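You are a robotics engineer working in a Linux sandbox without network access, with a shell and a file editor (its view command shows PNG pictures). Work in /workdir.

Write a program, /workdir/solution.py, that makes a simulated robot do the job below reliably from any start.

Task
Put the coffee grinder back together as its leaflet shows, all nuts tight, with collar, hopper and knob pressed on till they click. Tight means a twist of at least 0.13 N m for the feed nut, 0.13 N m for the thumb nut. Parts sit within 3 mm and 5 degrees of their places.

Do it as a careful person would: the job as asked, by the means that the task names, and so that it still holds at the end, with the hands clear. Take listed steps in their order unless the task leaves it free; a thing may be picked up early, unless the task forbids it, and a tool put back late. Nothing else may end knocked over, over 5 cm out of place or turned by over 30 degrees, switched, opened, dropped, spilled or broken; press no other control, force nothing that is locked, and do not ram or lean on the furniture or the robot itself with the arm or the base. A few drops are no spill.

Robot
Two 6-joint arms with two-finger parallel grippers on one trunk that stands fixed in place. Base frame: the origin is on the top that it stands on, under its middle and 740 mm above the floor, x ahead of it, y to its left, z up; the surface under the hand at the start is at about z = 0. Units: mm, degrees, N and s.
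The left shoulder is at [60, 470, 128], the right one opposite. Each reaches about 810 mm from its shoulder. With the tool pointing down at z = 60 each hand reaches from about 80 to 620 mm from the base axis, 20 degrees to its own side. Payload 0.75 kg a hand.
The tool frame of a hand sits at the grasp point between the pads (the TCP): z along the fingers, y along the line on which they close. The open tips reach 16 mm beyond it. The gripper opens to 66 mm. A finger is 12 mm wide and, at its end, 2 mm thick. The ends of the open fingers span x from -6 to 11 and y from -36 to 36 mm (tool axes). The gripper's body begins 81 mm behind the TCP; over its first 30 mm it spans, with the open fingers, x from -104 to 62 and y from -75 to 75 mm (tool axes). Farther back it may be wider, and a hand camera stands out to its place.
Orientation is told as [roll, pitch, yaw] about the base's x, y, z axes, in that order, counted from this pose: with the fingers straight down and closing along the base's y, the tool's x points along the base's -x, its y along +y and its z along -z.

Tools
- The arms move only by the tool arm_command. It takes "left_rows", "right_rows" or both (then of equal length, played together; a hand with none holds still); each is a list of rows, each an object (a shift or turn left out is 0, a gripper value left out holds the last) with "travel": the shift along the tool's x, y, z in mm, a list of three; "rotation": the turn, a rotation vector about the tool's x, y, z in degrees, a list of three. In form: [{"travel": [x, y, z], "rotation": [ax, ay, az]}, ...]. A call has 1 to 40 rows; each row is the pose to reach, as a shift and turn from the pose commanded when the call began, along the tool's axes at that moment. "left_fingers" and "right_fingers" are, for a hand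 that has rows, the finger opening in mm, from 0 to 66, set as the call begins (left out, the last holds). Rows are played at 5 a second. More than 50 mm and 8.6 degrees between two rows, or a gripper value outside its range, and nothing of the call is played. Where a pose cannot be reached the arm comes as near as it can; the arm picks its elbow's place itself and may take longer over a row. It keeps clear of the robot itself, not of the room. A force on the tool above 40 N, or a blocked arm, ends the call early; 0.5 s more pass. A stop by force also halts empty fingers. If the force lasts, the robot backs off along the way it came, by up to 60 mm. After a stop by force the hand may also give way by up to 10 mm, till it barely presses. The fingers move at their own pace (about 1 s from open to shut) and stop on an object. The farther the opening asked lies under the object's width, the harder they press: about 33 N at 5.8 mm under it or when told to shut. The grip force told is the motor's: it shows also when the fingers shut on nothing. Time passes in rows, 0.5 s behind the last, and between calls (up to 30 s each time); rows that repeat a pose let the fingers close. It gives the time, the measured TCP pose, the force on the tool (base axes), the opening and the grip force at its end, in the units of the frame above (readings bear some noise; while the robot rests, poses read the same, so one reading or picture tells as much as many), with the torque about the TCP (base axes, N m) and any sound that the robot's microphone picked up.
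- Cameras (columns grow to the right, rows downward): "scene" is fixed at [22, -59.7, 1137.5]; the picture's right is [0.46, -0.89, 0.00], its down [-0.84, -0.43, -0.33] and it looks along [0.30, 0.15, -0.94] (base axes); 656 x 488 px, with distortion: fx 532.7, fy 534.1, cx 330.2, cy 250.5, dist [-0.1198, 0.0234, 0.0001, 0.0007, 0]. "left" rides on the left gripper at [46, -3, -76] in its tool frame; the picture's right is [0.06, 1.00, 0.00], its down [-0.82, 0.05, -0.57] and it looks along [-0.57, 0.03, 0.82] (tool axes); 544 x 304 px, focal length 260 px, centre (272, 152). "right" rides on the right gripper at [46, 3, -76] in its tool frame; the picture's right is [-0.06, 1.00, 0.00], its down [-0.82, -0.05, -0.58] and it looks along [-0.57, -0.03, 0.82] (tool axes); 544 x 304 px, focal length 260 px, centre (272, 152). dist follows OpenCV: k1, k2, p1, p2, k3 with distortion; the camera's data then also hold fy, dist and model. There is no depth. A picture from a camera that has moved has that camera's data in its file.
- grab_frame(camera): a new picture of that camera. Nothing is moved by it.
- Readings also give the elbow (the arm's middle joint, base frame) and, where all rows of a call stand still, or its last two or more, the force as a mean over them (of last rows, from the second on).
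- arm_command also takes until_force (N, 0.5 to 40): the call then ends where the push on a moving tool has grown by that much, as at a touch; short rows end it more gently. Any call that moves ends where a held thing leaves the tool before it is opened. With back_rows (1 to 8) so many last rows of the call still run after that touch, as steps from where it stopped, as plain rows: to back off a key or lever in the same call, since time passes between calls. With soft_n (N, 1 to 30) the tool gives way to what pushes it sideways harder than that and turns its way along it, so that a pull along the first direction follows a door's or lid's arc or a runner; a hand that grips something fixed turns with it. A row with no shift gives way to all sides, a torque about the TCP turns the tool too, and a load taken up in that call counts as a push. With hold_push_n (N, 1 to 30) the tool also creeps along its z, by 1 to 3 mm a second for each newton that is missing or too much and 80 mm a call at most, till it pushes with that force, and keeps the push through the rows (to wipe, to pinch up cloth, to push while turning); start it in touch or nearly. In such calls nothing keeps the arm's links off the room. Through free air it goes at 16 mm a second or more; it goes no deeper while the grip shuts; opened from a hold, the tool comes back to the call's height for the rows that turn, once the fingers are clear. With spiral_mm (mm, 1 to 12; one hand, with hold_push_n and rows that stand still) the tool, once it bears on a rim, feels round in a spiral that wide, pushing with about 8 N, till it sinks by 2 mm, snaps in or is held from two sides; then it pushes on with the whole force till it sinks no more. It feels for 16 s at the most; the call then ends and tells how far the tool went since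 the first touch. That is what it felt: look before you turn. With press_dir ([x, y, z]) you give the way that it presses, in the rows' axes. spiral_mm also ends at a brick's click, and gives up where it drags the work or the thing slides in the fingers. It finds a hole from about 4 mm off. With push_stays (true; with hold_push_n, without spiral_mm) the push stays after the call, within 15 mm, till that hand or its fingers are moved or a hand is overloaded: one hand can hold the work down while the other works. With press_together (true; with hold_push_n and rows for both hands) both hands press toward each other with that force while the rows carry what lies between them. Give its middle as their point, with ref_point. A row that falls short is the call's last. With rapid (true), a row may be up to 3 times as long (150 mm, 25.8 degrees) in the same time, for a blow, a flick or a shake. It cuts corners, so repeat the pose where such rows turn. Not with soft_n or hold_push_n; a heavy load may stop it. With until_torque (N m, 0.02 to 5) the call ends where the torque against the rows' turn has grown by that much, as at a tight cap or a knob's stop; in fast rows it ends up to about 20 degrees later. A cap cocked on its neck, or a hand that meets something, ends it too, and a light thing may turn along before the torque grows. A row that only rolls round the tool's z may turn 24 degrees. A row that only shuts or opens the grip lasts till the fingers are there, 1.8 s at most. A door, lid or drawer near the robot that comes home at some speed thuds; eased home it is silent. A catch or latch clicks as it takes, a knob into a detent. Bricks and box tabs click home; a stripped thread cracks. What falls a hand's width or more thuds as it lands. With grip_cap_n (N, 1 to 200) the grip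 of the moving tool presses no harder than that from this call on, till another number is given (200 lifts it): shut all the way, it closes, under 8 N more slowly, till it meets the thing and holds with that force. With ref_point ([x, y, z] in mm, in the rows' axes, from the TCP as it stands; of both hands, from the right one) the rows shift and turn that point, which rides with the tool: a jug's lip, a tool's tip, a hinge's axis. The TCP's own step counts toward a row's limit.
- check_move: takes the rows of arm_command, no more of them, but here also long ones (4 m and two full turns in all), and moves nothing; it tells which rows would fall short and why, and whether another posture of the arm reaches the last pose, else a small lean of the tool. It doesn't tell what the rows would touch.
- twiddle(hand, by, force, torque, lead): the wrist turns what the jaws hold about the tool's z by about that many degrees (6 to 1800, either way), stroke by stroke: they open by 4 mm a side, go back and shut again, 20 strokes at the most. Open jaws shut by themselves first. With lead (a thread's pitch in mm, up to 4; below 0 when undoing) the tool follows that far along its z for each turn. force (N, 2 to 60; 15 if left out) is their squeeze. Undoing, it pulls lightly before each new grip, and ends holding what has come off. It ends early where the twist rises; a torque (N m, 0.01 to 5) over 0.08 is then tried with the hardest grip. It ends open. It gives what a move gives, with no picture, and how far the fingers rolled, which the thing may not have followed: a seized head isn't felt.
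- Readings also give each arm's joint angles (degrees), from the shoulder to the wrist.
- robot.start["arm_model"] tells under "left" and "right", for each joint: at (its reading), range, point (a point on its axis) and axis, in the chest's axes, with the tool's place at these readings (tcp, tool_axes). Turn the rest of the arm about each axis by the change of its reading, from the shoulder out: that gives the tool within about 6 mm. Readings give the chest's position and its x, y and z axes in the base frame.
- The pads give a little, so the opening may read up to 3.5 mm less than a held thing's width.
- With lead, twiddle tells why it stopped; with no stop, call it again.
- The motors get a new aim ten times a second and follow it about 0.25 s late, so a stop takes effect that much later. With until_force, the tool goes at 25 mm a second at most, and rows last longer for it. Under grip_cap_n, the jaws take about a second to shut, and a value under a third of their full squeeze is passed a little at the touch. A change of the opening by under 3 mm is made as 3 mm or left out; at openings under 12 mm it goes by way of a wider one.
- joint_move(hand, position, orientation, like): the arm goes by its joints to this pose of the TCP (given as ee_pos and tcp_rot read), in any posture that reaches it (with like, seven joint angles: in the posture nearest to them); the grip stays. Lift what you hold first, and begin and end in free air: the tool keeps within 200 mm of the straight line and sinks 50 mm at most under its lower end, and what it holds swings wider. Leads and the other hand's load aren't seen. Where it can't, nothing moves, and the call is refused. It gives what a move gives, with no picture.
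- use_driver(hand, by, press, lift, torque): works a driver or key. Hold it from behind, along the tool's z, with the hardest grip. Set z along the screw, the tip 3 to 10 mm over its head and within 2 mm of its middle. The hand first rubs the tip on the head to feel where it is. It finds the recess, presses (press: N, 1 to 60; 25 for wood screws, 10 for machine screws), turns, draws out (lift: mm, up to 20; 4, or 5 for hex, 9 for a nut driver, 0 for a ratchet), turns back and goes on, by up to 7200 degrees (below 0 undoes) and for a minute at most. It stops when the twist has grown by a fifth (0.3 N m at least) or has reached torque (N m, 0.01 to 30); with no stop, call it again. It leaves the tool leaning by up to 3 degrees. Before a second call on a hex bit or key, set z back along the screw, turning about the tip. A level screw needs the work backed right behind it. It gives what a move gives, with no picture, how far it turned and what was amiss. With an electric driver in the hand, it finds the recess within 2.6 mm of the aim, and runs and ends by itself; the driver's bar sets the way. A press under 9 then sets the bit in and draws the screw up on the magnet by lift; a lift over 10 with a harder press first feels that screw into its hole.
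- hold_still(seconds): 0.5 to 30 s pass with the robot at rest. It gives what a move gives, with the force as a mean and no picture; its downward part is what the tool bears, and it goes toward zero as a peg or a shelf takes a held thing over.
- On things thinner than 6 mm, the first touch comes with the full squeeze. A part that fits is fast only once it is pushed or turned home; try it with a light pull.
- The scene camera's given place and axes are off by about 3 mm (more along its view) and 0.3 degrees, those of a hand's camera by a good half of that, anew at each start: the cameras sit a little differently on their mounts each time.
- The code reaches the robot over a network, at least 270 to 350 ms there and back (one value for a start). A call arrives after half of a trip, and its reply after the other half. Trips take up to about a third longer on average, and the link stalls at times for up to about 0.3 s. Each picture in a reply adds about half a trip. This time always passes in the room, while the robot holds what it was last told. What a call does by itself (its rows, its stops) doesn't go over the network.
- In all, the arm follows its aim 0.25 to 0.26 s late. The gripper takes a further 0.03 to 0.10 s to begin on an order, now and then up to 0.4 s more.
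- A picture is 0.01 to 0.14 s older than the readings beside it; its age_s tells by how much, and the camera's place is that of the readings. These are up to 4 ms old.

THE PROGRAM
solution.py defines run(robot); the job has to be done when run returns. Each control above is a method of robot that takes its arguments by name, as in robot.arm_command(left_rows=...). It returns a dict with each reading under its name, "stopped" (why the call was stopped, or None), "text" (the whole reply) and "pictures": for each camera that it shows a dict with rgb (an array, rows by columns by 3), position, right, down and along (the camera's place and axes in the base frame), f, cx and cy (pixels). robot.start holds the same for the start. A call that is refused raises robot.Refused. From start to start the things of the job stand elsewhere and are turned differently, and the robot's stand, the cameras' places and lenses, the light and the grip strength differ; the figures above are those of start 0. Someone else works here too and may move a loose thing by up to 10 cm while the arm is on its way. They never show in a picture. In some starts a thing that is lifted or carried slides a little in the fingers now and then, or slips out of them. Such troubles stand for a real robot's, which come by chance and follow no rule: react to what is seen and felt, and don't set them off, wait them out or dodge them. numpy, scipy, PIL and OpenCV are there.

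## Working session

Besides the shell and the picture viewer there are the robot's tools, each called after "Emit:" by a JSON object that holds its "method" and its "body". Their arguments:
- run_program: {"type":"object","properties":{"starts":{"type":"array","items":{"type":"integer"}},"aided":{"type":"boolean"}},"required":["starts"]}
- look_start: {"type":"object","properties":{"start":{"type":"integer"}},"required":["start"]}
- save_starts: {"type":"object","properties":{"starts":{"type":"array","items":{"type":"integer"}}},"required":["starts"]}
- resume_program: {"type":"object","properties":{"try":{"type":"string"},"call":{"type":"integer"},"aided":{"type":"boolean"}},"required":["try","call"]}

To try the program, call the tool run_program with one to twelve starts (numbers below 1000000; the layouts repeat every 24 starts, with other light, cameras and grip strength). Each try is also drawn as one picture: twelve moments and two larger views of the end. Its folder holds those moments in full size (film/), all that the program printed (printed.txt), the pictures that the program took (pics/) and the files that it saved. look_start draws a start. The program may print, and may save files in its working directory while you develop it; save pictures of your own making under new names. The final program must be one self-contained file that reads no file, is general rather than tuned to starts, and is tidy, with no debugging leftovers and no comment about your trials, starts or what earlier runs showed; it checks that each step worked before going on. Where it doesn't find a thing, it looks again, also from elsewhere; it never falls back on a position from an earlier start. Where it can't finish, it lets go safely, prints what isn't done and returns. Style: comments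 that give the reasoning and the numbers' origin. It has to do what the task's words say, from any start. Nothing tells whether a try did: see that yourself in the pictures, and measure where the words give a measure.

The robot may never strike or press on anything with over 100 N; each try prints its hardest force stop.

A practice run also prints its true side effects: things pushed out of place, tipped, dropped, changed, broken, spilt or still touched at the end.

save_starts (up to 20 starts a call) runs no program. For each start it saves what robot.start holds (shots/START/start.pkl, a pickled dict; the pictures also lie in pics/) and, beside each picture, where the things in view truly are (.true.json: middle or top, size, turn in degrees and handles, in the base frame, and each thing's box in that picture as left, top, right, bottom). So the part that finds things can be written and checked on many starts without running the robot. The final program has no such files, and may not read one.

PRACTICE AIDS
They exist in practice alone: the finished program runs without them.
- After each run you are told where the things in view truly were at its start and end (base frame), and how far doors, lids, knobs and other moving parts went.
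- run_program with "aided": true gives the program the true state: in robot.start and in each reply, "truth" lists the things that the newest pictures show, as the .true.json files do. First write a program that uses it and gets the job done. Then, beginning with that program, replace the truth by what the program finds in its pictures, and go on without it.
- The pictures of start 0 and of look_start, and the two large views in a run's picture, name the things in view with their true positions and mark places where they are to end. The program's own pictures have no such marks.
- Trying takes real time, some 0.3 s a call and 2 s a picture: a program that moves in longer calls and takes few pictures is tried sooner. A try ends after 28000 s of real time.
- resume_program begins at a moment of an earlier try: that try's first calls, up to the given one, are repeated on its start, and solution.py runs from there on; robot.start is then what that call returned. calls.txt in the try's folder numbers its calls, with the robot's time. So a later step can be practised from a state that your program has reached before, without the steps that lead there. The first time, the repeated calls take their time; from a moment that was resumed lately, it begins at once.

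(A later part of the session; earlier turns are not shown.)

```bash
cd /workdir; ls; wc -l src/*.py dev/*.py; cat solution.py
```

```text
dev
lst.py
mont.py
pics
runs
shots
solution.py
src
start0
   149 src/a_head.py
   208 src/b_camera.py
    60 src/c_room.py
   269 src/d_arm.py
   214 src/e_shape.py
   101 src/f_parts.py
   281 src/g_find.py
   132 src/h_plan.py
   347 src/i_job.py
     3 dev/build.py
    70 dev/calib.py
    19 dev/common.py
    16 dev/cons.py
    26 dev/cover.py
    48 dev/dbg.py
    57 dev/dims.py
    25 dev/dims2.py
    67 dev/dims3.py
    21 dev/dims4.py
    44 dev/ex.py
    65 dev/finger.py
    41 dev/fit1.py
    28 dev/fit2.py
    11 dev/fit3.py
    17 dev/fit4.py
    11 dev/fit5.py
    24 dev/fit6.py
     9 dev/fit7.py
     9 dev/geo.py
    32 dev/kin.py
    16 dev/m.py
    18 dev/plot.py
    10 dev/prep.py
  1764 dev/prog.py
    16 dev/rec.py
    16 dev/show.py
    12 dev/t_b.py
    28 dev/t_cal.py
    22 dev/t_det.py
     7 dev/t_det2.py
     7 dev/t_map.py
    15 dev/t_room.py
     9 dev/t_w.py
  4344 total
import sys; sys.path.insert(0,'/workdir/dev')
from dbg import *
def run(robot):
    robot=setup(robot);job,x=resume('021_start0',115);arm=job.left
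    job.grinder=Grinder(job.grinder.pose)
    for k in (WASHER,CARRIER): job.grinder.add(Thing(k,k.seats[0]))
    steps(job,THUMB_NUT)
```

```bash
cd /workdir; cat src/a_head.py src/b_camera.py src/c_room.py
```

```text
"""Put the coffee grinder back together, step by step as its leaflet shows.

Units are mm, degrees and newtons; joint angles alone are in radians. A pose is
a 4 x 4 matrix in the base frame.
"""
import functools
import itertools

import cv2
import numpy as np
from scipy.optimize import least_squares, linear_sum_assignment
from scipy.spatial.transform import Rotation


class Failed(Exception):
    """A step can't be done; the text says why."""


# ------------------------------------------------------------------ geometry

UP = np.array([0.0, 0.0, 1.0])
TOOL_DOWN = np.diag([-1.0, 1.0, -1.0])  # the tool's axes at roll = pitch = yaw = 0


def unit(v):
    return v / (np.linalg.norm(v, axis=-1, keepdims=True) + 1e-12)


def rot_y(a):
    c, s = np.cos(a), np.sin(a)
    return np.array([[c, 0, s], [0, 1, 0], [-s, 0, c]])


def rot_z(a):
    c, s = np.cos(a), np.sin(a)
    return np.array([[c, -s, 0], [s, c, 0], [0, 0, 1]])


def turn(vector):
    """The rotation matrix of a rotation vector in degrees."""
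    return cv2.Rodrigues(np.radians(np.asarray(vector, float)))[0]


def turn_of(R):
    """The rotation vector of a matrix, in degrees."""
    return Rotation.from_matrix(R).as_rotvec(degrees=True)


def pose(p=(0, 0, 0), R=np.eye(3)):
    T = np.eye(4)
    T[:3, :3], T[:3, 3] = R, p
    return T


def upright(x, y, z=0.0, yaw=0.0):
    return pose((x, y, z), rot_z(np.radians(yaw)))


def inv(T):
    return pose(-T[:3, :3].T @ T[:3, 3], T[:3, :3].T)


def apply(T, points):
    return np.asarray(points, float) @ T[:3, :3].T + T[:3, 3]


def shifted(T, by):
    return pose(T[:3, 3] + by, T[:3, :3])


def heading(v):
    return np.degrees(np.arctan2(v[1], v[0]))


def level(angle):
    """The level unit vector with that heading."""
    return np.array([np.cos(np.radians(angle)), np.sin(np.radians(angle)), 0.0])


def wrap(angle, period=360.0):
    return (angle + period / 2) % period - period / 2


def angle_between(a, b):
    return np.degrees(np.arccos(np.clip(unit(a) @ unit(b), -1, 1)))


def tool_axes(yaw, lean=0.0):
    """Fingers down, closing level; lean > 0 swings the tips ahead, toward the yaw, and
    the camera, which rides behind them, down."""
    return rot_z(np.radians(yaw)) @ rot_y(np.radians(-lean)) @ TOOL_DOWN


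# ---------------------------------------------------------------- kinematics
# Link lengths are those of robot.start["arm_model"] with all joints turned to zero.

SHOULDER = {"left": np.array([60.0, 470.0, 128.0]), "right": np.array([60.0, -470.0, 128.0])}
UPPER_ARM = np.array([59.55, 0.0, 300.0])
FOREARM = 300.0
HAND = 199.7  # wrist to TCP


def joints_of(side, angles):
    """Six angles from the seven told: the third is a dummy, and the left arm is mirrored."""
    q = np.radians(np.array(angles, float)[[0, 1, 3, 4, 5, 6]])
    if side == "left":
        q[[0, 3, 5]] *= -1
    return q


def links(side, q):
    """Elbow, wrist, tool pose and the six joint axes."""
    R1 = rot_z(q[0])
    R2 = R1 @ rot_y(q[1])
    R3 = R2 @ rot_y(q[2])
    R4 = R3 @ rot_z(q[3])
    R6 = R4 @ rot_y(q[4]) @ rot_z(q[5])
    elbow = SHOULDER[side] + R2 @ UPPER_ARM
    wrist = elbow + FOREARM * R3[:, 2]
    axes = np.array([UP, R1[:, 1], R1[:, 1], R3[:, 2], R4[:, 1], R6[:, 2]])
    return elbow, wrist, pose(wrist + HAND * R6[:, 2], R6), axes


def forward(side, q):
    return links(side, q)[2]


def jacobian(side, q, point):
    """Shift (mm) of a point that rides with the tool, and turn (degrees), per joint."""
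    elbow, wrist, _, axes = links(side, q)
    pivots = np.array([SHOULDER[side], SHOULDER[side], elbow, wrist, wrist, wrist])
    return np.vstack([np.cross(axes, point - pivots).T, np.degrees(axes.T)])


def inverse(side, T):
    """The joint angles with the elbow up and the wrist bent down, or None out of reach."""
    w = T[:3, 3] - HAND * T[:3, 2] - SHOULDER[side]
    upper, kink = np.linalg.norm(UPPER_ARM), np.arctan2(UPPER_ARM[0], UPPER_ARM[2])
    c = (w @ w - upper ** 2 - FOREARM ** 2) / (2 * upper * FOREARM)
    if abs(c) > 1:
        return None
    bend = np.arccos(c)
    waist = np.arctan2(w[1], w[0])
    shoulder = (np.arctan2(np.hypot(w[0], w[1]), w[2]) - kink
                - np.arctan2(FOREARM * np.sin(bend), upper + FOREARM * c))
    M = (rot_z(waist) @ rot_y(shoulder + bend + kink)).T @ T[:3, :3]
    return np.array([waist, shoulder, bend + kink, np.arctan2(M[1, 2], M[0, 2]),
                     np.arccos(np.clip(M[2, 2], -1, 1)), np.arctan2(M[2, 1], -M[2, 0])])


# ------------------------------------------------------------------- cameras

# The corners of one finger in the tool frame, y counted from its pad, triangulated from
# hand pictures at several openings: the tip's two corners, points farther back on the
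# two long edges, and the bulge on the camera's side.
TIP_NEAR, TIP_FAR = np.array([8.75, 0.07, 17.1]), np.array([-1.35, -0.13, 16.0])
BACK_NEAR, BACK_FAR = np.array([15.1, 18.5, -18.9]), np.array([-23.6, 6.1, -43.9])
FINGER_HULLS = (
    np.array([TIP_NEAR, TIP_FAR, BACK_FAR, (24, 18, -41), (26, 6, -46), (-26, 20, -46)]),
    np.array([(24, 18, -41), (27.4, 24, -46), (26.4, 6, -46), (30, 23, -57), (28, 6, -60),
              (20, 26, -69), (20, 6, -69), BACK_FAR]))


def finger_points(points, width, side):
    """Points of one finger (side is -1 or 1) in the tool frame at an opening."""
    return (points + [0, width / 2, 0]) * [1, side, 1]


class View:
    """A hand camera's picture. Its poses follow the arm's calibration as that improves."""

    def __init__(self, arm, picture):
        self.arm = arm
        self.rgb = np.asarray(picture["rgb"])
        self.f = picture["f"]
        # Array indices count pixel middles, the told centre counts pixel corners.
        self.centre = np.array([picture["cx"], picture["cy"]]) - 0.5
        self.q, self.width = arm.q.copy(), arm.width
        # The arm may have crept a little since its last reading.
        self.creep = inv(forward(arm.side, self.q)) @ camera_pose(picture) @ inv(arm.told_mount)
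        self.update()
        self.free = self.finger_mask()

    def update(self):
        self.tool = self.arm.pose_at(self.q) @ self.creep
        self.camera = self.tool @ self.arm.mount
        self.eye = self.camera[:3, 3]

    def smooth(self):
        return cv2.GaussianBlur(self.rgb.astype(np.float32), (0, 0), 0.6)

    def hue(self):
        """Each pixel's redness and blueness, as logarithms over the table's."""
        logs = np.log(self.smooth / self.arm.white + 0.05).astype(np.float32)
        return logs[..., ::2] - logs[..., 1:2]

    def grain(self):
        """Each pixel's edge direction, with its angle doubled, as long as the edge is clear."""
        gx, gy = (cv2.Sobel(self.smooth, -1, *d, scale=1 / 8) for d in ((1, 0), (0, 1)))
        xx, yy, xy = (cv2.GaussianBlur((a * b).sum(2), (0, 0), 0.7)
                      for a, b in ((gx, gx), (gy, gy), (gx, gy)))
        floor = (3 + 0.025 * self.smooth.mean(2)) ** 2
        return np.dstack([xx - yy, 2 * xy]) * (self.free / (xx + yy + floor))[..., None]

    def project(self, points, camera=None):
        """Pixels and depths of points."""
        camera = self.camera if camera is None else camera
        c = (points - camera[:3, 3]) @ camera[:3, :3]
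        return c[..., :2] / np.maximum(c[..., 2:], 1.0) * self.f + self.centre, c[..., 2]

    def rays(self, pixels):
        """Directions in the camera's own axes."""
        n = (np.asarray(pixels, float) - self.centre) / self.f
        return unit(np.concatenate([n, np.ones_like(n[..., :1])], -1))

    def finger_mask(self):
        """1 where no finger is in the way, with 3 px to spare."""
        mask = np.ones(self.rgb.shape[:2], np.uint8)
        for side, hull in itertools.product((-1, 1), FINGER_HULLS):
            uv, _ = self.project(finger_points(hull, self.width, side), self.arm.mount)
            cv2.fillConvexPoly(mask, cv2.convexHull(np.round(uv).astype(np.int32)), 0)
        return cv2.erode(mask, np.ones((7, 7), np.uint8))

    def sees(self, uv, border=2):
        """Which pixels lie in the picture and clear of the fingers."""
        rows, cols = self.free.shape
        u, v = np.round(np.clip(uv, -1, cols)).astype(int).T
        inside = (u >= border) & (u < cols - border) & (v >= border) & (v < rows - border)
        return inside & (self.free[np.clip(v, 0, rows - 1), np.clip(u, 0, cols - 1)] > 0)


def camera_pose(picture):
    u, _, vt = np.linalg.svd(np.array([picture[k] for k in ("right", "down", "along")], float).T)
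    return pose(picture["position"], u @ vt)


def sample(image, uv):
    """Bilinear values at an array of pixels (rows of points)."""
    uv = np.asarray(uv, np.float32)
    return cv2.remap(image, uv[..., 0], uv[..., 1], cv2.INTER_LINEAR,
                     borderMode=cv2.BORDER_REPLICATE)


# --------------------------------------------------------------- calibration
# The fingertips truly lie up to 6 degrees from where they are read. The error is steady,
# so it can be found from what the pictures share. An arm's errors, each with the spread
# that is to be expected: six joint offsets (degrees); the camera's shift from where the
# fingers put it (mm) and its turn; the shift and the tilt of the arm's own stand.
ERROR_SPREAD = np.array([1.0] * 3 + [3.0] * 3 + [0.4] * 3 + [0.2] * 3 + [2.0] * 3 + [0.4] * 2)


def seat_camera(arm, views):
    """Find where the camera sits on its gripper from the fingers' outline.

    The fingers are alike in every picture and the background is not, so the mean
    picture shows their edges alone.
    """
    grey = cv2.GaussianBlur(np.mean([v.rgb.mean(2) for v in views], 0).astype(np.float32),
                            (0, 0), 0.7)
    view = views[0]
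    edges = ((TIP_NEAR, BACK_NEAR, np.linspace(0.08, 0.8, 14)),
             (TIP_NEAR, TIP_FAR, np.linspace(0.2, 0.8, 5)),
             (TIP_FAR, BACK_FAR, np.linspace(0.05, 0.85, 16)))
    points = np.vstack([finger_points(a + np.outer(t, b - a), view.width, side)
                        for side in (-1, 1) for a, b, t in edges])
    along = np.vstack([np.tile((b - a) * [1, side, 1], (len(t), 1))
                       for side in (-1, 1) for a, b, t in edges])

    def pixels(shift, nudge=0.0):
        return view.project(points + nudge * along, shifted(arm.told_mount, shift))[0]

    shift = np.zeros(3)
    for reach in (20, 10, 5, 3):
        uv = pixels(shift)
        normal = unit((pixels(shift, 0.01) - uv)[:, ::-1] * [-1, 1])
        steps = np.arange(-reach, reach + 0.01, 0.25)
        slope = np.abs(np.gradient(sample(grey, uv[:, None] + normal[:, None] * steps[:, None]),
                                   axis=1))
        found = uv + normal * steps[slope.argmax(1), None]
        shift = least_squares(lambda s: ((pixels(s) - found) * normal).sum(1), shift,
                              loss="cauchy", f_scale=reach / 8).x
    arm.camera_seat = shifted(arm.told_mount, shift)
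    arm.set_errors(arm.errors)
    for view in views:
        view.free = view.finger_mask()


def set_all_errors(arms, views, errors):
    for arm, own in zip(arms, errors.reshape(len(arms), -1)):
        arm.set_errors(own.copy())
    for view in views:
        view.update()


def matched_rays(views):
    """For features found in two pictures: the pictures' numbers and the two rays."""
    sift = cv2.SIFT_create(500, contrastThreshold=0.015)
    found = []
    for view in views:
        keys, codes = sift.detectAndCompute(cv2.cvtColor(view.rgb, cv2.COLOR_RGB2GRAY),
                                            cv2.erode(view.free, np.ones((9, 9), np.uint8)))
        if len(keys) < 2:
            found.append(None)
            continue
        # SIFT's doubled picture puts its points a quarter pixel too far.
        found.append((view.rays(np.array([k.pt for k in keys]) - 0.25), unit(np.sqrt(codes))))
    first, second, rays_a, rays_b = [], [], [], []
    for i, j in itertools.combinations([k for k, f in enumerate(found) if f], 2):
        gap = np.sqrt(np.maximum(2 - 2 * found[i][1] @ found[j][1].T, 0))
        best, two = gap.argmin(1), np.partition(gap, 1, axis=1)
        # Lowe's ratio test, both ways; 40 a pair keep the busy leaflets from ruling.
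        good = np.flatnonzero((two[:, 0] < 0.8 * two[:, 1])
                              & (gap.argmin(0)[best] == np.arange(len(best))))
        good = good[np.argsort(two[good, 0] / two[good, 1])[:40]]
        first += [i] * len(good)
        second += [j] * len(good)
        rays_a += list(found[i][0][good])
        rays_b += list(found[j][0][best[good]])
    return np.array(first), np.array(second), np.array(rays_a), np.array(rays_b)


def calibrate(arms, views):
    """Set the arms' errors so that the rays of matched features meet.

    Returns the points where they meet.
    """
    first, second, rays_a, rays_b = matched_rays(views)
    spread = np.tile(ERROR_SPREAD, len(arms))

    def meet(x):
        set_all_errors(arms, views, x)
        cameras = np.array([view.camera for view in views])
        a = np.einsum("nij,nj->ni", cameras[first, :3, :3], rays_a)
        b = np.einsum("nij,nj->ni", cameras[second, :3, :3], rays_b)
        baseline = cameras[second, :3, 3] - cameras[first, :3, 3]
        # Each ray's angle to the plane through the baseline and the other ray, in pixels.
        across_a, across_b = np.cross(baseline, a), np.cross(baseline, b)
        miss = (across_a * b).sum(1) / np.sqrt((across_a ** 2 + across_b ** 2).sum(1) + 1)
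        normal = np.cross(a, b)
        depth = (across_b * normal).sum(1) / ((normal ** 2).sum(1) + 1e-9)
        return miss * views[0].f, cameras[first, :3, 3] + a * depth[:, None], depth

    x = np.zeros(len(spread))
    # The tolerance narrows from what 6 degrees make to the features' own scatter.
    for tolerance in (20, 12, 8, 5, 3, 2, 1.4, 1, 0.7, 0.5, 0.5, 0.5):
        miss, points, depth = meet(x)
        weight = (depth > 60) * (points[:, 2] > -30 - 5 * tolerance) / (
            1 + (miss / tolerance) ** 2) ** 2 / tolerance ** 2
        J = np.array([(meet(x + 1e-3 * e)[0] - miss) / 1e-3 for e in np.eye(len(x))]).T
        x -= np.linalg.solve(J.T @ (J * weight[:, None]) + np.diag(spread ** -2),
                             J.T @ (weight * miss) + x / spread ** 2)
    miss, points, depth = meet(x)
    good = (np.abs(miss) < 1) & (depth > 60)
    return points[good]

# ----------------------------------------------------------------- obstacles
# The robot is a cloud of balls (rows of x, y, z, radius); the room is upright cylinders
# (rows of x, y, radius, bottom, top) and boxes (pose of the middle, half sizes).


def ball_grid(xs, ys, zs, radius):
    return np.array([(x, y, z, radius) for x in xs for y in ys for z in zs], float)


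# A finger's cross-sections along the tool's z: (z, x from, x to, y from, y to, ball).
FINGER_SECTIONS = ((15.5, -1.4, 8.8, 0, 2, 1), (11, -3, 9.6, 0.4, 4, 1.5),
                   (5, -5, 10.7, 1, 7, 2), (-2, -8, 12, 1.8, 10.5, 3),
                   (-10, -11, 13.5, 2.6, 14.5, 4), (-19, -14.5, 15.5, 3.5, 19, 5),
                   (-30, -18.5, 20, 4.7, 21, 6), (-43, -24, 27, 6, 24, 8),
                   (-57, -26, 30, 6, 26, 9), (-72, -26, 24, 6, 28, 10))
FINGER_BALLS = np.vstack([ball_grid(np.linspace(x0 + r, x1 - r, 4), (y0 + r, y1 - r), [z], r)
                          for z, x0, x1, y0, y1, r in FINGER_SECTIONS])
# The body, after the robot's data: rail, camera, the block across from it, motor.
BODY_BALLS = np.vstack([ball_grid([-10, 10], np.linspace(-58, 58, 6), [-97], 18),
                        ball_grid([44], [-6, 6], [-92], 19),
                        ball_grid([-86, -64, -42], [-10, 10], [-100, -116], 20),
                        ball_grid([0], [0], [-125, -160, -195], 38)])


def hand_balls(width):
    fingers = [(FINGER_BALLS + [0, width / 2, 0, 0]) * [1, side, 1, 1] for side in (-1, 1)]
    return np.vstack(fingers + [BODY_BALLS])


def moved(T, balls):
    return np.column_stack([apply(T, balls[:, :3]), balls[:, 3]])


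# The scene camera's pole with its foot, and the two arms' feet.
STAND = [(0, 0, 55, 0, 120), (0, 0, 30, 0, 1200)] + [
    (*p[:2], radius, 0, top) for p in SHOULDER.values() for radius, top in ((108, 80), (65, 170))]


class Solids:
    def __init__(self, cylinders=(), boxes=()):
        self.cylinders = np.array(cylinders, float).reshape(-1, 5)
        self.boxes = list(boxes)

    def __add__(self, other):
        return Solids(np.vstack([self.cylinders, other.cylinders]), self.boxes + other.boxes)

    def gaps(self, balls):
        """Each ball's distance to the nearest solid, below zero where they overlap."""
        gap = np.full(len(balls), 500.0)
        if len(self.cylinders):
            x, y, radius, bottom, top = self.cylinders.T
            out = np.hypot(balls[:, :1] - x, balls[:, 1:2] - y) - radius
            up = np.maximum(bottom - balls[:, 2:3], balls[:, 2:3] - top)
            gap = np.where((out > 0) & (up > 0), np.hypot(out, up), np.maximum(out, up)).min(1)
        for T, half in self.boxes:
            d = np.abs((balls[:, :3] - T[:3, 3]) @ T[:3, :3]) - half
            gap = np.minimum(gap, np.linalg.norm(np.maximum(d, 0), axis=1)
                             + np.minimum(d.max(1), 0))
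        return gap - balls[:, 3]
```

```bash
cd /workdir; cat src/d_arm.py src/e_shape.py
```

```text
# ---------------------------------------------------------------------- arms

# Joint ranges with a few degrees to spare. The elbow is kept off straight (11 degrees)
# and the wrist off its singularity (0), where the arm would swing round.
LOWEST = np.radians([-170, -95, 27, -170, 14, -170])
HIGHEST = np.radians([170, 67, 165, 170, 121, 170])
# Friction: how far each joint stops short of its command, from moves back and forth.
PLAY = np.radians([0.12, 0.85, 0.25, 0.18, 0.12, 0.1])
STIFFNESS = 1000 * np.array([43, 265, 227, 10.4, 37.1, 10.4])  # N mm a radian


class Stopped(Failed):
    """A move ended early."""


def sag(side, q):
    """How far the joints hang beyond their command; fitted to free moves."""
    reach = np.hypot(*(forward(side, q)[:2, 3] - SHOULDER[side][:2]))
    return np.radians([0, 0.17 + 0.0019 * reach, 0.4, 0, 0, 0])


def between(a, b, t):
    """The pose that share of the way from a to b."""
    return pose(a[:3, 3] + t * (b[:3, 3] - a[:3, 3]),
                turn(t * turn_of(b[:3, :3] @ a[:3, :3].T)) @ a[:3, :3])


def joint_line(stops):
    """Joint angles every 2 degrees along straight joint moves through these stops."""
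    return np.vstack([stops[0]] + [
        np.linspace(a, b, 2 + int(np.degrees(np.abs(b - a).max()) / 2))[1:]
        for a, b in zip(stops, stops[1:])])


class Arm:
    """One arm. Its poses are true ones, not those of its readings; joint angles are as read."""

    def __init__(self, robot, side):
        self.robot, self.side = robot, side
        self.lag = np.zeros(6)  # the share of PLAY taken up, from the last motion
        self.strain = np.zeros(6)  # how far the command lies beyond what the hand touches
        self.load = np.zeros((0, 4))  # what the hand holds, as balls in the tool frame
        self.take(robot.start)
        self.told_mount = inv(self.read) @ camera_pose(robot.start["pictures"][side])
        self.camera_seat = self.told_mount
        self.set_errors(np.zeros(len(ERROR_SPREAD)))

    def set_errors(self, errors):
        self.errors = errors
        self.offset = np.radians(errors[:6])
        self.mount = pose(self.camera_seat[:3, 3] + errors[6:9],
                          turn(errors[9:12]) @ self.camera_seat[:3, :3])
        self.stand = (pose(SHOULDER[self.side] + errors[12:15], turn([*errors[15:], 0]))
                      @ pose(-SHOULDER[self.side]))

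    # ---- readings

    def take(self, reply):
        def value(name):
            return reply[f"{self.side}_{name}"]

        turned = Rotation.from_euler("xyz", value("tcp_rot"), degrees=True).as_matrix()
        self.read = pose(value("ee_pos"), turned @ TOOL_DOWN)
        # The pose is told more finely than the joints are.
        told, solved = joints_of(self.side, value("joint angles")), inverse(self.side, self.read)
        self.q = solved if solved is not None and np.abs(solved - told).max() < 0.05 else told
        self.width, self.force = value("gripper_width"), np.array(value("wrist_force"))
        self.reply = reply
        return reply

    def pose_at(self, q):
        return self.stand @ forward(self.side, q + self.offset)

    def joints_for(self, T):
        q = inverse(self.side, inv(self.stand) @ T)
        return None if q is None else q - self.offset

    @property
    def tool(self):
        return self.pose_at(self.q)

    def look(self):
        return View(self, self.robot.grab_frame(camera=self.side)["pictures"][self.side])

    # ---- planning

    def solve(self, T):
        """Joint angles for a pose, or None where the arm can't take it."""
        q = self.joints_for(T)
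        return None if q is None or (q < LOWEST).any() or (q > HIGHEST).any() else q

    def balls(self, q, width, load):
        """The upper arm's knee, the forearm, the hand and its load, in the base frame."""
        elbow, wrist, T, _ = links(self.side, q + self.offset)
        knee = SHOULDER[self.side] + rot_z(q[0]) @ rot_y(q[1]) @ (UPPER_ARM * UP)
        middles = np.vstack([knee, elbow + np.outer(np.linspace(0, 1, 7), wrist - elbow)])
        return np.vstack([np.column_stack([middles, np.full(8, 38.0)]),
                          moved(self.stand @ T, np.vstack([hand_balls(width), load]))])

    def gap(self, q, solids, width):
        """The room left round the arm and its load."""
        balls = self.balls(q, width, self.load)
        return min(solids.gaps(balls).min(), (balls[:, 2] - balls[:, 3]).min())

    def raised(self, q, height):
        """The arm with its wrist that much higher, drawn in where it has to be."""
        T = forward(self.side, q)
        inward = -level(np.degrees(q[0]))
        for back in range(0, 301, 20):
            found = inverse(self.side, shifted(T, height * UP + back * inward))
            if found is not None and found[2] > min(q[2], np.radians(45)):
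                return np.clip(found, LOWEST, HIGHEST)
        return q

    def route(self, goal, solids, width):
        """A joint path with 25 mm of room, or as much as its two ends leave."""
        start = self.q
        ends = [self.gap(q, solids, width) for q in (start, goal)]
        best = -np.inf, None
        for first, last in sorted(itertools.product((0, 40, 90, 150, 220, 300), repeat=2), key=sum):
            path = joint_line([start, self.raised(start, first) if first else start,
                               self.raised(goal, last) if last else goal, goal])
            tips = np.array([forward(self.side, q)[:3, 3] for q in path])
            along = np.r_[0, np.cumsum(np.linalg.norm(np.diff(tips, axis=0), axis=1))]
            # The room asked for grows away from the ends, where the arm is fast.
            need = np.minimum(25, np.minimum(ends[0] - 2 + 0.15 * along,
                                             ends[1] - 2 + 0.15 * (along[-1] - along)))
            worst = np.inf
            for q, room in zip(path, need):
                worst = min(worst, self.gap(q, solids, width) - room)
                if worst < best[0]:
                    break
            if worst >= 0:
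                return path
            best = max(best, (worst, path), key=lambda b: b[0])
        if best[0] < -12:
            raise Failed(f"the {self.side} arm finds no free way")
        return best[1]

    # ---- moving

    def command(self, rows, fingers=None, **options):
        options[f"{self.side}_rows"] = rows
        if fingers is not None:
            options[f"{self.side}_fingers"] = float(np.clip(fingers, 0, 66))
        return self.take(self.robot.arm_command(**options))

    def rows_through(self, path, strains):
        """Rows that bring the joints to these angles, allowing for sag and friction."""
        def commanded():
            return forward(self.side, q - sag(self.side, q) + self.lag * PLAY + self.strain)

        q = self.q
        start, rows = inv(commanded()), []
        for wanted, self.strain in zip(path, strains):
            self.lag = np.where(np.abs(wanted - q) > np.radians(0.04), np.sign(wanted - q), self.lag)
            q = wanted
            step = start @ commanded()
            rows.append({"travel": step[:3, 3].tolist(),
                         "rotation": turn_of(step[:3, :3]).tolist()})
        return rows

    def check(self, reply):
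        if reply["stopped"]:
            # The robot has taken the measured pose for its command.
            self.lag, self.strain = np.zeros(6), sag(self.side, self.q)
            raise Stopped(reply["stopped"])

    def follow(self, path, fingers=None, pace=1.0, strain=None, **options):
        """Run along a dense joint path, easing in and out.

        With a strain, the hand is expected to touch something: the command ends that far
        beyond the path, and what the joints then fall short is kept in mind, so that the
        next free move can take it back.
        """
        poses = [forward(self.side, q) for q in path]
        # At full pace a row takes 28 mm, 5.5 degrees of turn or 6 of a joint, which
        # leaves room under the robot's limits for taking up the play.
        effort = np.cumsum([0] + [
            max(np.linalg.norm(b[:3, 3] - a[:3, 3]) / 28,
                np.linalg.norm(turn_of(b[:3, :3] @ a[:3, :3].T)) / 5.5,
                np.degrees(np.abs(qb - qa).max()) / 6, 1e-6) / pace
            for a, b, qa, qb in zip(poses, poses[1:], path, path[1:])])
        change = (0 if strain is None else strain) - self.strain
        count = max(effort[-1] - 1.3, np.degrees(np.abs(change).max()) - 1, 0)
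        steps = np.r_[0.5, np.ones(int(np.ceil(count))), 0.6, 0.2]
        shares = np.cumsum(steps) / steps.sum()
        stops = np.column_stack([np.interp(shares * effort[-1], effort, joint)
                                 for joint in np.transpose(path)])
        strains = self.strain + np.outer(shares, change)
        # 30 rows turn by less than half a circle, so their rotation vectors don't wrap.
        for part in np.array_split(np.arange(len(stops)), -(-len(stops) // 30)):
            self.check(self.command(self.rows_through(stops[part], strains[part]), fingers, **options))
            fingers = None
        if strain is not None:
            self.strain = self.strain + stops[-1] - self.q

    def strain_for(self, force, point):
        """The joints are springs: this strain pushes a point of the room with that force,
        and with no torque, where a command that merely lies deeper would tip the hand."""
        return jacobian(self.side, self.q + self.offset, point)[:3].T @ force / STIFFNESS

    def relax(self):
        """Take the strain and the friction's lag out of the command, so that the hand stays
        where it is when it lets go."""
        self.strain, self.lag = self.strain + self.lag * PLAY, np.zeros(6)
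        self.follow([self.q, self.q])

    def travel(self, T, solids, fingers=None):
        """Go to a pose round the obstacles."""
        goal = self.solve(T)
        if goal is None:
            raise Failed(f"a pose is out of the {self.side} arm's reach")
        self.follow(self.route(goal, solids, max(self.width, fingers or 0)), fingers)

    def line(self, T, fingers=None, pace=0.6, strain=None, **options):
        """Go straight to a pose."""
        start = self.tool
        count = 2 + int(np.linalg.norm(T[:3, 3] - start[:3, 3]) / 5
                        + np.linalg.norm(turn_of(T[:3, :3] @ start[:3, :3].T)) / 3)
        path = [self.joints_for(between(start, T, t)) for t in np.linspace(0, 1, count)[1:]]
        if any(q is None for q in path):
            raise Failed(f"a line leaves the {self.side} arm's reach")
        self.follow(np.unwrap([self.q] + path, axis=0), fingers, pace, strain, **options)

    def settle(self, T, point=(0, 0, 16), side=0.6, height=1.0, angle=1.0, tries=4):
        """Creep to a pose till a point of the tool is within these tolerances of it."""
        scale = 1 / np.array([side, side, height, angle, angle, 2 * angle])
        for _ in range(tries):
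            now = self.tool
            at = apply(now, point)
            error = scale * np.r_[apply(T, point) - at, turn_of(T[:3, :3] @ now[:3, :3].T)]
            if max(np.hypot(*error[:2]), abs(error[2]), np.hypot(*error[3:5]), abs(error[5])) < 1:
                return True
            J = scale[:, None] * jacobian(self.side, self.q + self.offset, at)
            step = np.linalg.solve(J.T @ J + 400 * np.eye(6), J.T @ error)
            if step[1] * self.lag[1] < 0:
                # Turning the shoulder back costs twice its play, which is not known well;
                # the other joints do it where they can.
                K = J * [1, 0, 1, 1, 1, 1]
                other = np.linalg.solve(K.T @ K + 400 * np.eye(6), K.T @ error)
                if np.linalg.norm(K @ other - error) < 0.7:
                    step = other
            self.check(self.command(self.rows_through([self.q + step], [np.zeros(6)]) * 2))
        return False

    def roll(self, to, step, point=(0, 0, 0), **options):
        """Turn the last joint to an angle, so many degrees a row. Tells if that ended early."""
        by = to - np.degrees(self.q[5])
        rows = [{"rotation": [0, 0, angle]} for angle in np.linspace(0, by, int(abs(by) / step) + 2)[1:]]
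        if np.any(point):
            options["ref_point"] = list(map(float, point))
        try:
            self.check(self.command(rows, **options))
        except Stopped as stop:
            if "torque" not in str(stop):
                raise
            return True
        return False

    def fingers(self, width, **options):
        return self.command([{"travel": [0, 0, 0]}] * 3, width, **options)

    def aim(self, target, distance, R, off=24.0):
        """The pose in which the camera sees a target that far away, that many degrees off
        the tool's z: at 24 it shows between the open fingers."""
        ray = R @ [-np.sin(np.radians(off)), 0, np.cos(np.radians(off))]
        return pose(target - distance * ray - R @ self.mount[:3, 3], R)

# -------------------------------------------------------------------- shapes


class Shape:
    """Turned pieces, each (x, y, outline): the outline's corners are (radius, height),
    counter-clockwise. Straight edges, each a pair of ends, may be added, and a hue."""

    def __init__(self, *pieces, lines=(), hue=None):
        self.pieces, self.lines, self.hue = pieces, tuple(lines), hue
        faces, points, tangents, outward = [], [], [], []
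        for x, y, outline in pieces:
            a = np.array(outline, float)
            b = np.roll(a, -1, axis=0)
            normals = unit((b - a)[:, ::-1] * [1, -1])
            faces += [(x, y, *p, *q, *n) for p, q, n in zip(a, b, normals) if p[0] or q[0]]
            for (radius, z), n in zip(a, unit(normals + np.roll(normals, 1, axis=0))):
                if radius:
                    t = np.linspace(0, 2 * np.pi, int(12 + 1.5 * radius), endpoint=False)
                    out = np.column_stack([np.cos(t), np.sin(t), 0 * t])
                    points.append([x, y, z] + radius * out)
                    tangents.append(np.cross(UP, out))
                    outward.append(n[0] * out + n[1] * UP)
        for a, b in np.array(self.lines, float).reshape(-1, 2, 3):
            t = np.linspace(0.08, 0.92, 2 + int(np.linalg.norm(b - a) / 7))
            points.append(a + np.outer(t, b - a))
            tangents.append(np.tile(unit(b - a), (len(t), 1)))
            outward.append(np.tile(UP, (len(t), 1)))
        self.faces = np.array(faces)
        self.rims = tuple(np.vstack(rows) for rows in (points, tangents, outward))
        # Points inside the body, a little behind the middle of each face.
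        self.body = np.array([[x, y, (z0 + z1) / 2 - nz] + ((r0 + r1) / 2 - nr) * level(a)
                              for x, y, r0, z0, r1, z1, nr, nz in faces
                              for a in np.arange(0, 360, 6000 / (1 + (r0 + r1) * np.hypot(
                                  r1 - r0, z1 - z0)) + 15)])
        self.radius = np.hypot(*self.rims[0][:, :2].T).max()
        self.height = self.rims[0][:, 2].max()

    def cylinders(self, T):
        """Upright cylinders round the shape as it stands: one for each outer face."""
        return [(*apply(T, [x, y, 0])[:2], max(r0, r1), T[2, 3] + z0, T[2, 3] + z1)
                for x, y, r0, z0, r1, z1, nr, _ in self.faces if nr > 0]

    def hits(self, starts, ends):
        """For each segment, the share of its length at which it first meets the shape
        (inf where it doesn't)."""
        x, y, r0, z0, r1, z1 = self.faces[:, :6].T
        # Every face is a cone; a flat one is given a hundredth of a millimetre of height.
        rise = np.where(z1 == z0, 0.01, z1 - z0)
        slope = (r1 - r0) / rise
        starts = np.broadcast_to(starts, np.shape(ends))
        px, py, pz = starts[:, :1] - x, starts[:, 1:2] - y, starts[:, 2:] - z0
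        dx, dy, dz = (ends - starts).T[:, :, None]
        r, dr = r0 + slope * pz, slope * dz
        a, b = dx ** 2 + dy ** 2 - dr ** 2, px * dx + py * dy - r * dr
        first = np.full(a.shape, np.inf)
        with np.errstate(invalid="ignore", divide="ignore"):
            root = np.sqrt(b ** 2 - a * (px ** 2 + py ** 2 - r ** 2))
            for t in ((-b - root) / a, (-b + root) / a):
                share = (pz + t * dz) / rise
                first = np.where((t > 0) & (t < 1) & (share >= 0) & (share <= 1) & (t < first),
                                 t, first)
        return first.min(1)

    def edges(self, eye):
        """Points and directions of the edges that show from there: rims and silhouettes."""
        points, tangents, outward = ([rows] for rows in self.rims)
        for x, y, r0, z0, r1, z1, nr, nz in self.faces[self.faces[:, 6] > 0.3]:
            # The silhouette lies where the face's normal is square to the line of sight.
            c = (r0 - nz * (eye[2] - z0) / nr) / np.hypot(eye[0] - x, eye[1] - y)
            count = int(np.hypot(r1 - r0, z1 - z0) ** 0.7 / 1.5)
            if abs(c) < 1 and count:
                t = (np.arange(count)[:, None] + 0.5) / count
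                for side in (-1, 1):
                    out = level(heading(eye[:2] - [x, y]) + side * np.degrees(np.arccos(c)))
                    along = (r1 - r0) * out + (z1 - z0) * UP
                    points.append([x, y, z0] + r0 * out + t * along)
                    tangents.append(np.tile(unit(along), (count, 1)))
                    outward.append(np.tile(nr * out + nz * UP, (count, 1)))
        points, tangents, outward = map(np.vstack, (points, tangents, outward))
        shows = np.isinf(self.hits(eye, points + 0.2 * outward))
        return points[shows], tangents[shows]


def rod(radius, bottom, top):
    return [(0, bottom), (radius, bottom), (radius, top), (0, top)]


def ring(bore, radius, bottom, top):
    return [(bore, bottom), (radius, bottom), (radius, top), (bore, top)]


# ------------------------------------------------------- shapes in pictures


def outline_in(view, shape, T, screens=()):
    """A posed shape's visible edge points, their pixels and their normals there.

    screens are other (shape, pose) that may stand in the way.
    """
    points, tangents = shape.edges(apply(inv(T), view.eye))
    points, tangents = apply(T, points), tangents @ T[:3, :3].T
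    uv, depth = view.project(points)
    keep = (depth > 30) & view.sees(uv)
    for other, at in screens:
        if keep.any():
            back = inv(at)
            near = points[keep] + 0.5 * unit(view.eye - points[keep])
            keep[keep] = np.isinf(other.hits(apply(back, view.eye), apply(back, near)))
    points, uv = points[keep], uv[keep]
    along = view.project(points + 0.1 * tangents[keep])[0] - uv
    return points, uv, unit(along[:, ::-1] * [-1, 1])


def agreement(view, shape, T, shifts, screens=()):
    """For each shift of a posed shape, how many of its edge points lie on a like-turned
    edge of the picture (clutter cancels out), and how many there are."""
    points, uv, normal = outline_in(view, shape, T, screens)
    if not len(uv):
        return np.zeros(len(shifts)), 0
    doubled = np.column_stack([normal[:, 0] ** 2 - normal[:, 1] ** 2, 2 * normal.prod(1)])
    pixels = view.project(points + shifts[:, None])[0]
    total = np.einsum("spk,pk->s", sample(view.grain, pixels), doubled)
    if shape.hue is not None:
        # Gleams and knurls make false edges, so the hue has to end at the contour, too.
        back = inv(T) @ view.camera
        misses = [np.isinf(shape.hits(back[:3, 3], apply(back, 2000 * view.rays(uv + k * normal))))
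                  for k in (-1.5, 1.5)]
        outward = misses[1] * 1.0 - misses[0]
        contour = outward != 0
        if contour.any():
            step = 1.5 * (normal * outward[:, None])[contour]
            inner, outer = (np.clip(sample(view.hue, pixels[:, contour] + k * step) @ shape.hue
                                    / (shape.hue @ shape.hue), 0, 1) for k in (-1, 1))
            total = (total + len(uv) * (inner - outer).mean(1)) / 2
    return total, len(uv)


def grid(reach, step, axes=np.eye(3)[:2]):
    """Shifts that fill a disc in the plane of two axes."""
    ticks = np.arange(-(reach // step), reach // step + 1) * step
    flat = np.array([(a, b) for a in ticks for b in ticks if np.hypot(a, b) <= reach])
    return flat @ axes


def search(shape, poses, views, shifts, screens=()):
    """Of these poses, each with these shifts, the one that agrees best, and its score."""
    best = -np.inf, poses[0]
    for T in poses:
        sums, counts = zip(*(agreement(view, shape, T, shifts, screens) for view in views))
        scores = sum(sums) / (sum(counts) + 10)
        best = max(best, (scores.max(), shifted(T, shifts[scores.argmax()])), key=lambda b: b[0])
    return best[1], best[0]


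def nearest_edges(view, uv, normal, reach):
    """How far along each normal the picture's edge lies, and how clear it is (0 to 1)."""
    steps = np.arange(-reach - 1, reach + 1.01, 0.5)
    across = uv[:, None] + normal[:, None] * steps[:, None]
    tangent = normal[:, None, ::-1] * [-1, 1]
    colours = sum(sample(view.smooth, across + k * tangent) for k in (-1.2, 0, 1.2)) / 3
    slope = np.linalg.norm(colours[:, 2:] - colours[:, :-2], axis=2)
    # Grain makes slopes of 2 or so; a clear edge has 6 and more, and more in bright light.
    clear = slope ** 2 / (slope ** 2 + (4 + 0.025 * colours[:, 1:-1].mean(2)) ** 2)
    peak = (slope[:, 1:-1] >= slope[:, :-2]) & (slope[:, 1:-1] > slope[:, 2:])
    merit = peak * (clear * slope ** 0.3)[:, 1:-1] * np.exp(-(steps[2:-2] / reach) ** 2)
    rows, k = np.arange(len(uv)), merit.argmax(1) + 1
    before, top, after = slope[rows, k - 1], slope[rows, k], slope[rows, k + 1]
    fine = np.clip((after - before) / (4 * np.maximum(2 * top - before - after, 1e-6)), -0.3, 0.3)
    return steps[k + 1] + fine, clear[rows, k] * (merit.max(1) > 0)


def edge_rows(view, shape, T, reach, screens=()):
    """Per edge point: the pixels that it moves across its edge for each shift (mm) and
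    turn (degrees) of the shape, how far off the picture's edge lies, and how clear it is."""
    points, uv, normal = outline_in(view, shape, T, screens)
    if not len(uv):
        return np.zeros((0, 8))
    pull = np.column_stack([((view.project(points + 0.1 * axis)[0] - uv) * normal).sum(1) / 0.1
                            for axis in np.eye(3)])
    return np.column_stack([pull, np.radians(np.cross(points - T[:3, 3], pull)),
                            *nearest_edges(view, uv, normal, reach)])


def normal_equations(J, miss, clear, reach, spread, x=0.0):
    """Least squares over edge points that plays down strays; x is the way gone so far.

    Neighbouring points err alike, so each counts as if it were a whole pixel unsure.
    """
    step = np.zeros(J.shape[1])
    for _ in range(4):
        weight = clear / (1 + ((miss - J @ step) / (0.4 * reach)) ** 2)
        H, g = J.T @ (J * weight[:, None]), J.T @ (weight * miss)
        step = np.linalg.solve(H + np.diag(spread ** -2.0), g - x / spread ** 2)
    return H, g, step


def fit(shape, T, views, spread, screens=(), axes=np.eye(3), reaches=(4, 3, 2, 1.5, 1.5)):
    """Move a shape from pose T till its edges lie on those of the pictures.

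    spread is how far it may be off, in shifts (mm) and turns (degrees) along axes.
    Returns the pose, the share of its edges that were found, and the error left in each
    of these six.
    """
    spread = np.maximum(spread, 1e-3)
    x, start = np.zeros(6), T
    for reach in reaches:
        rows = np.vstack([edge_rows(view, shape, T, reach, screens) for view in views])
        J, miss, clear = np.hstack([rows[:, :3] @ axes, rows[:, 3:6] @ axes]), *rows[:, 6:].T
        H, _, step = normal_equations(J, miss, clear, reach, spread, x)
        x += step
        T = pose(start[:3, 3] + axes @ x[:3], turn(axes @ x[3:]) @ start[:3, :3])
    share = (clear * (np.abs(miss - J @ step) < 0.9)).sum() / (len(miss) + 5)
    return T, share, np.sqrt(np.diag(np.linalg.inv(H + np.diag(spread ** -2.0))))
```

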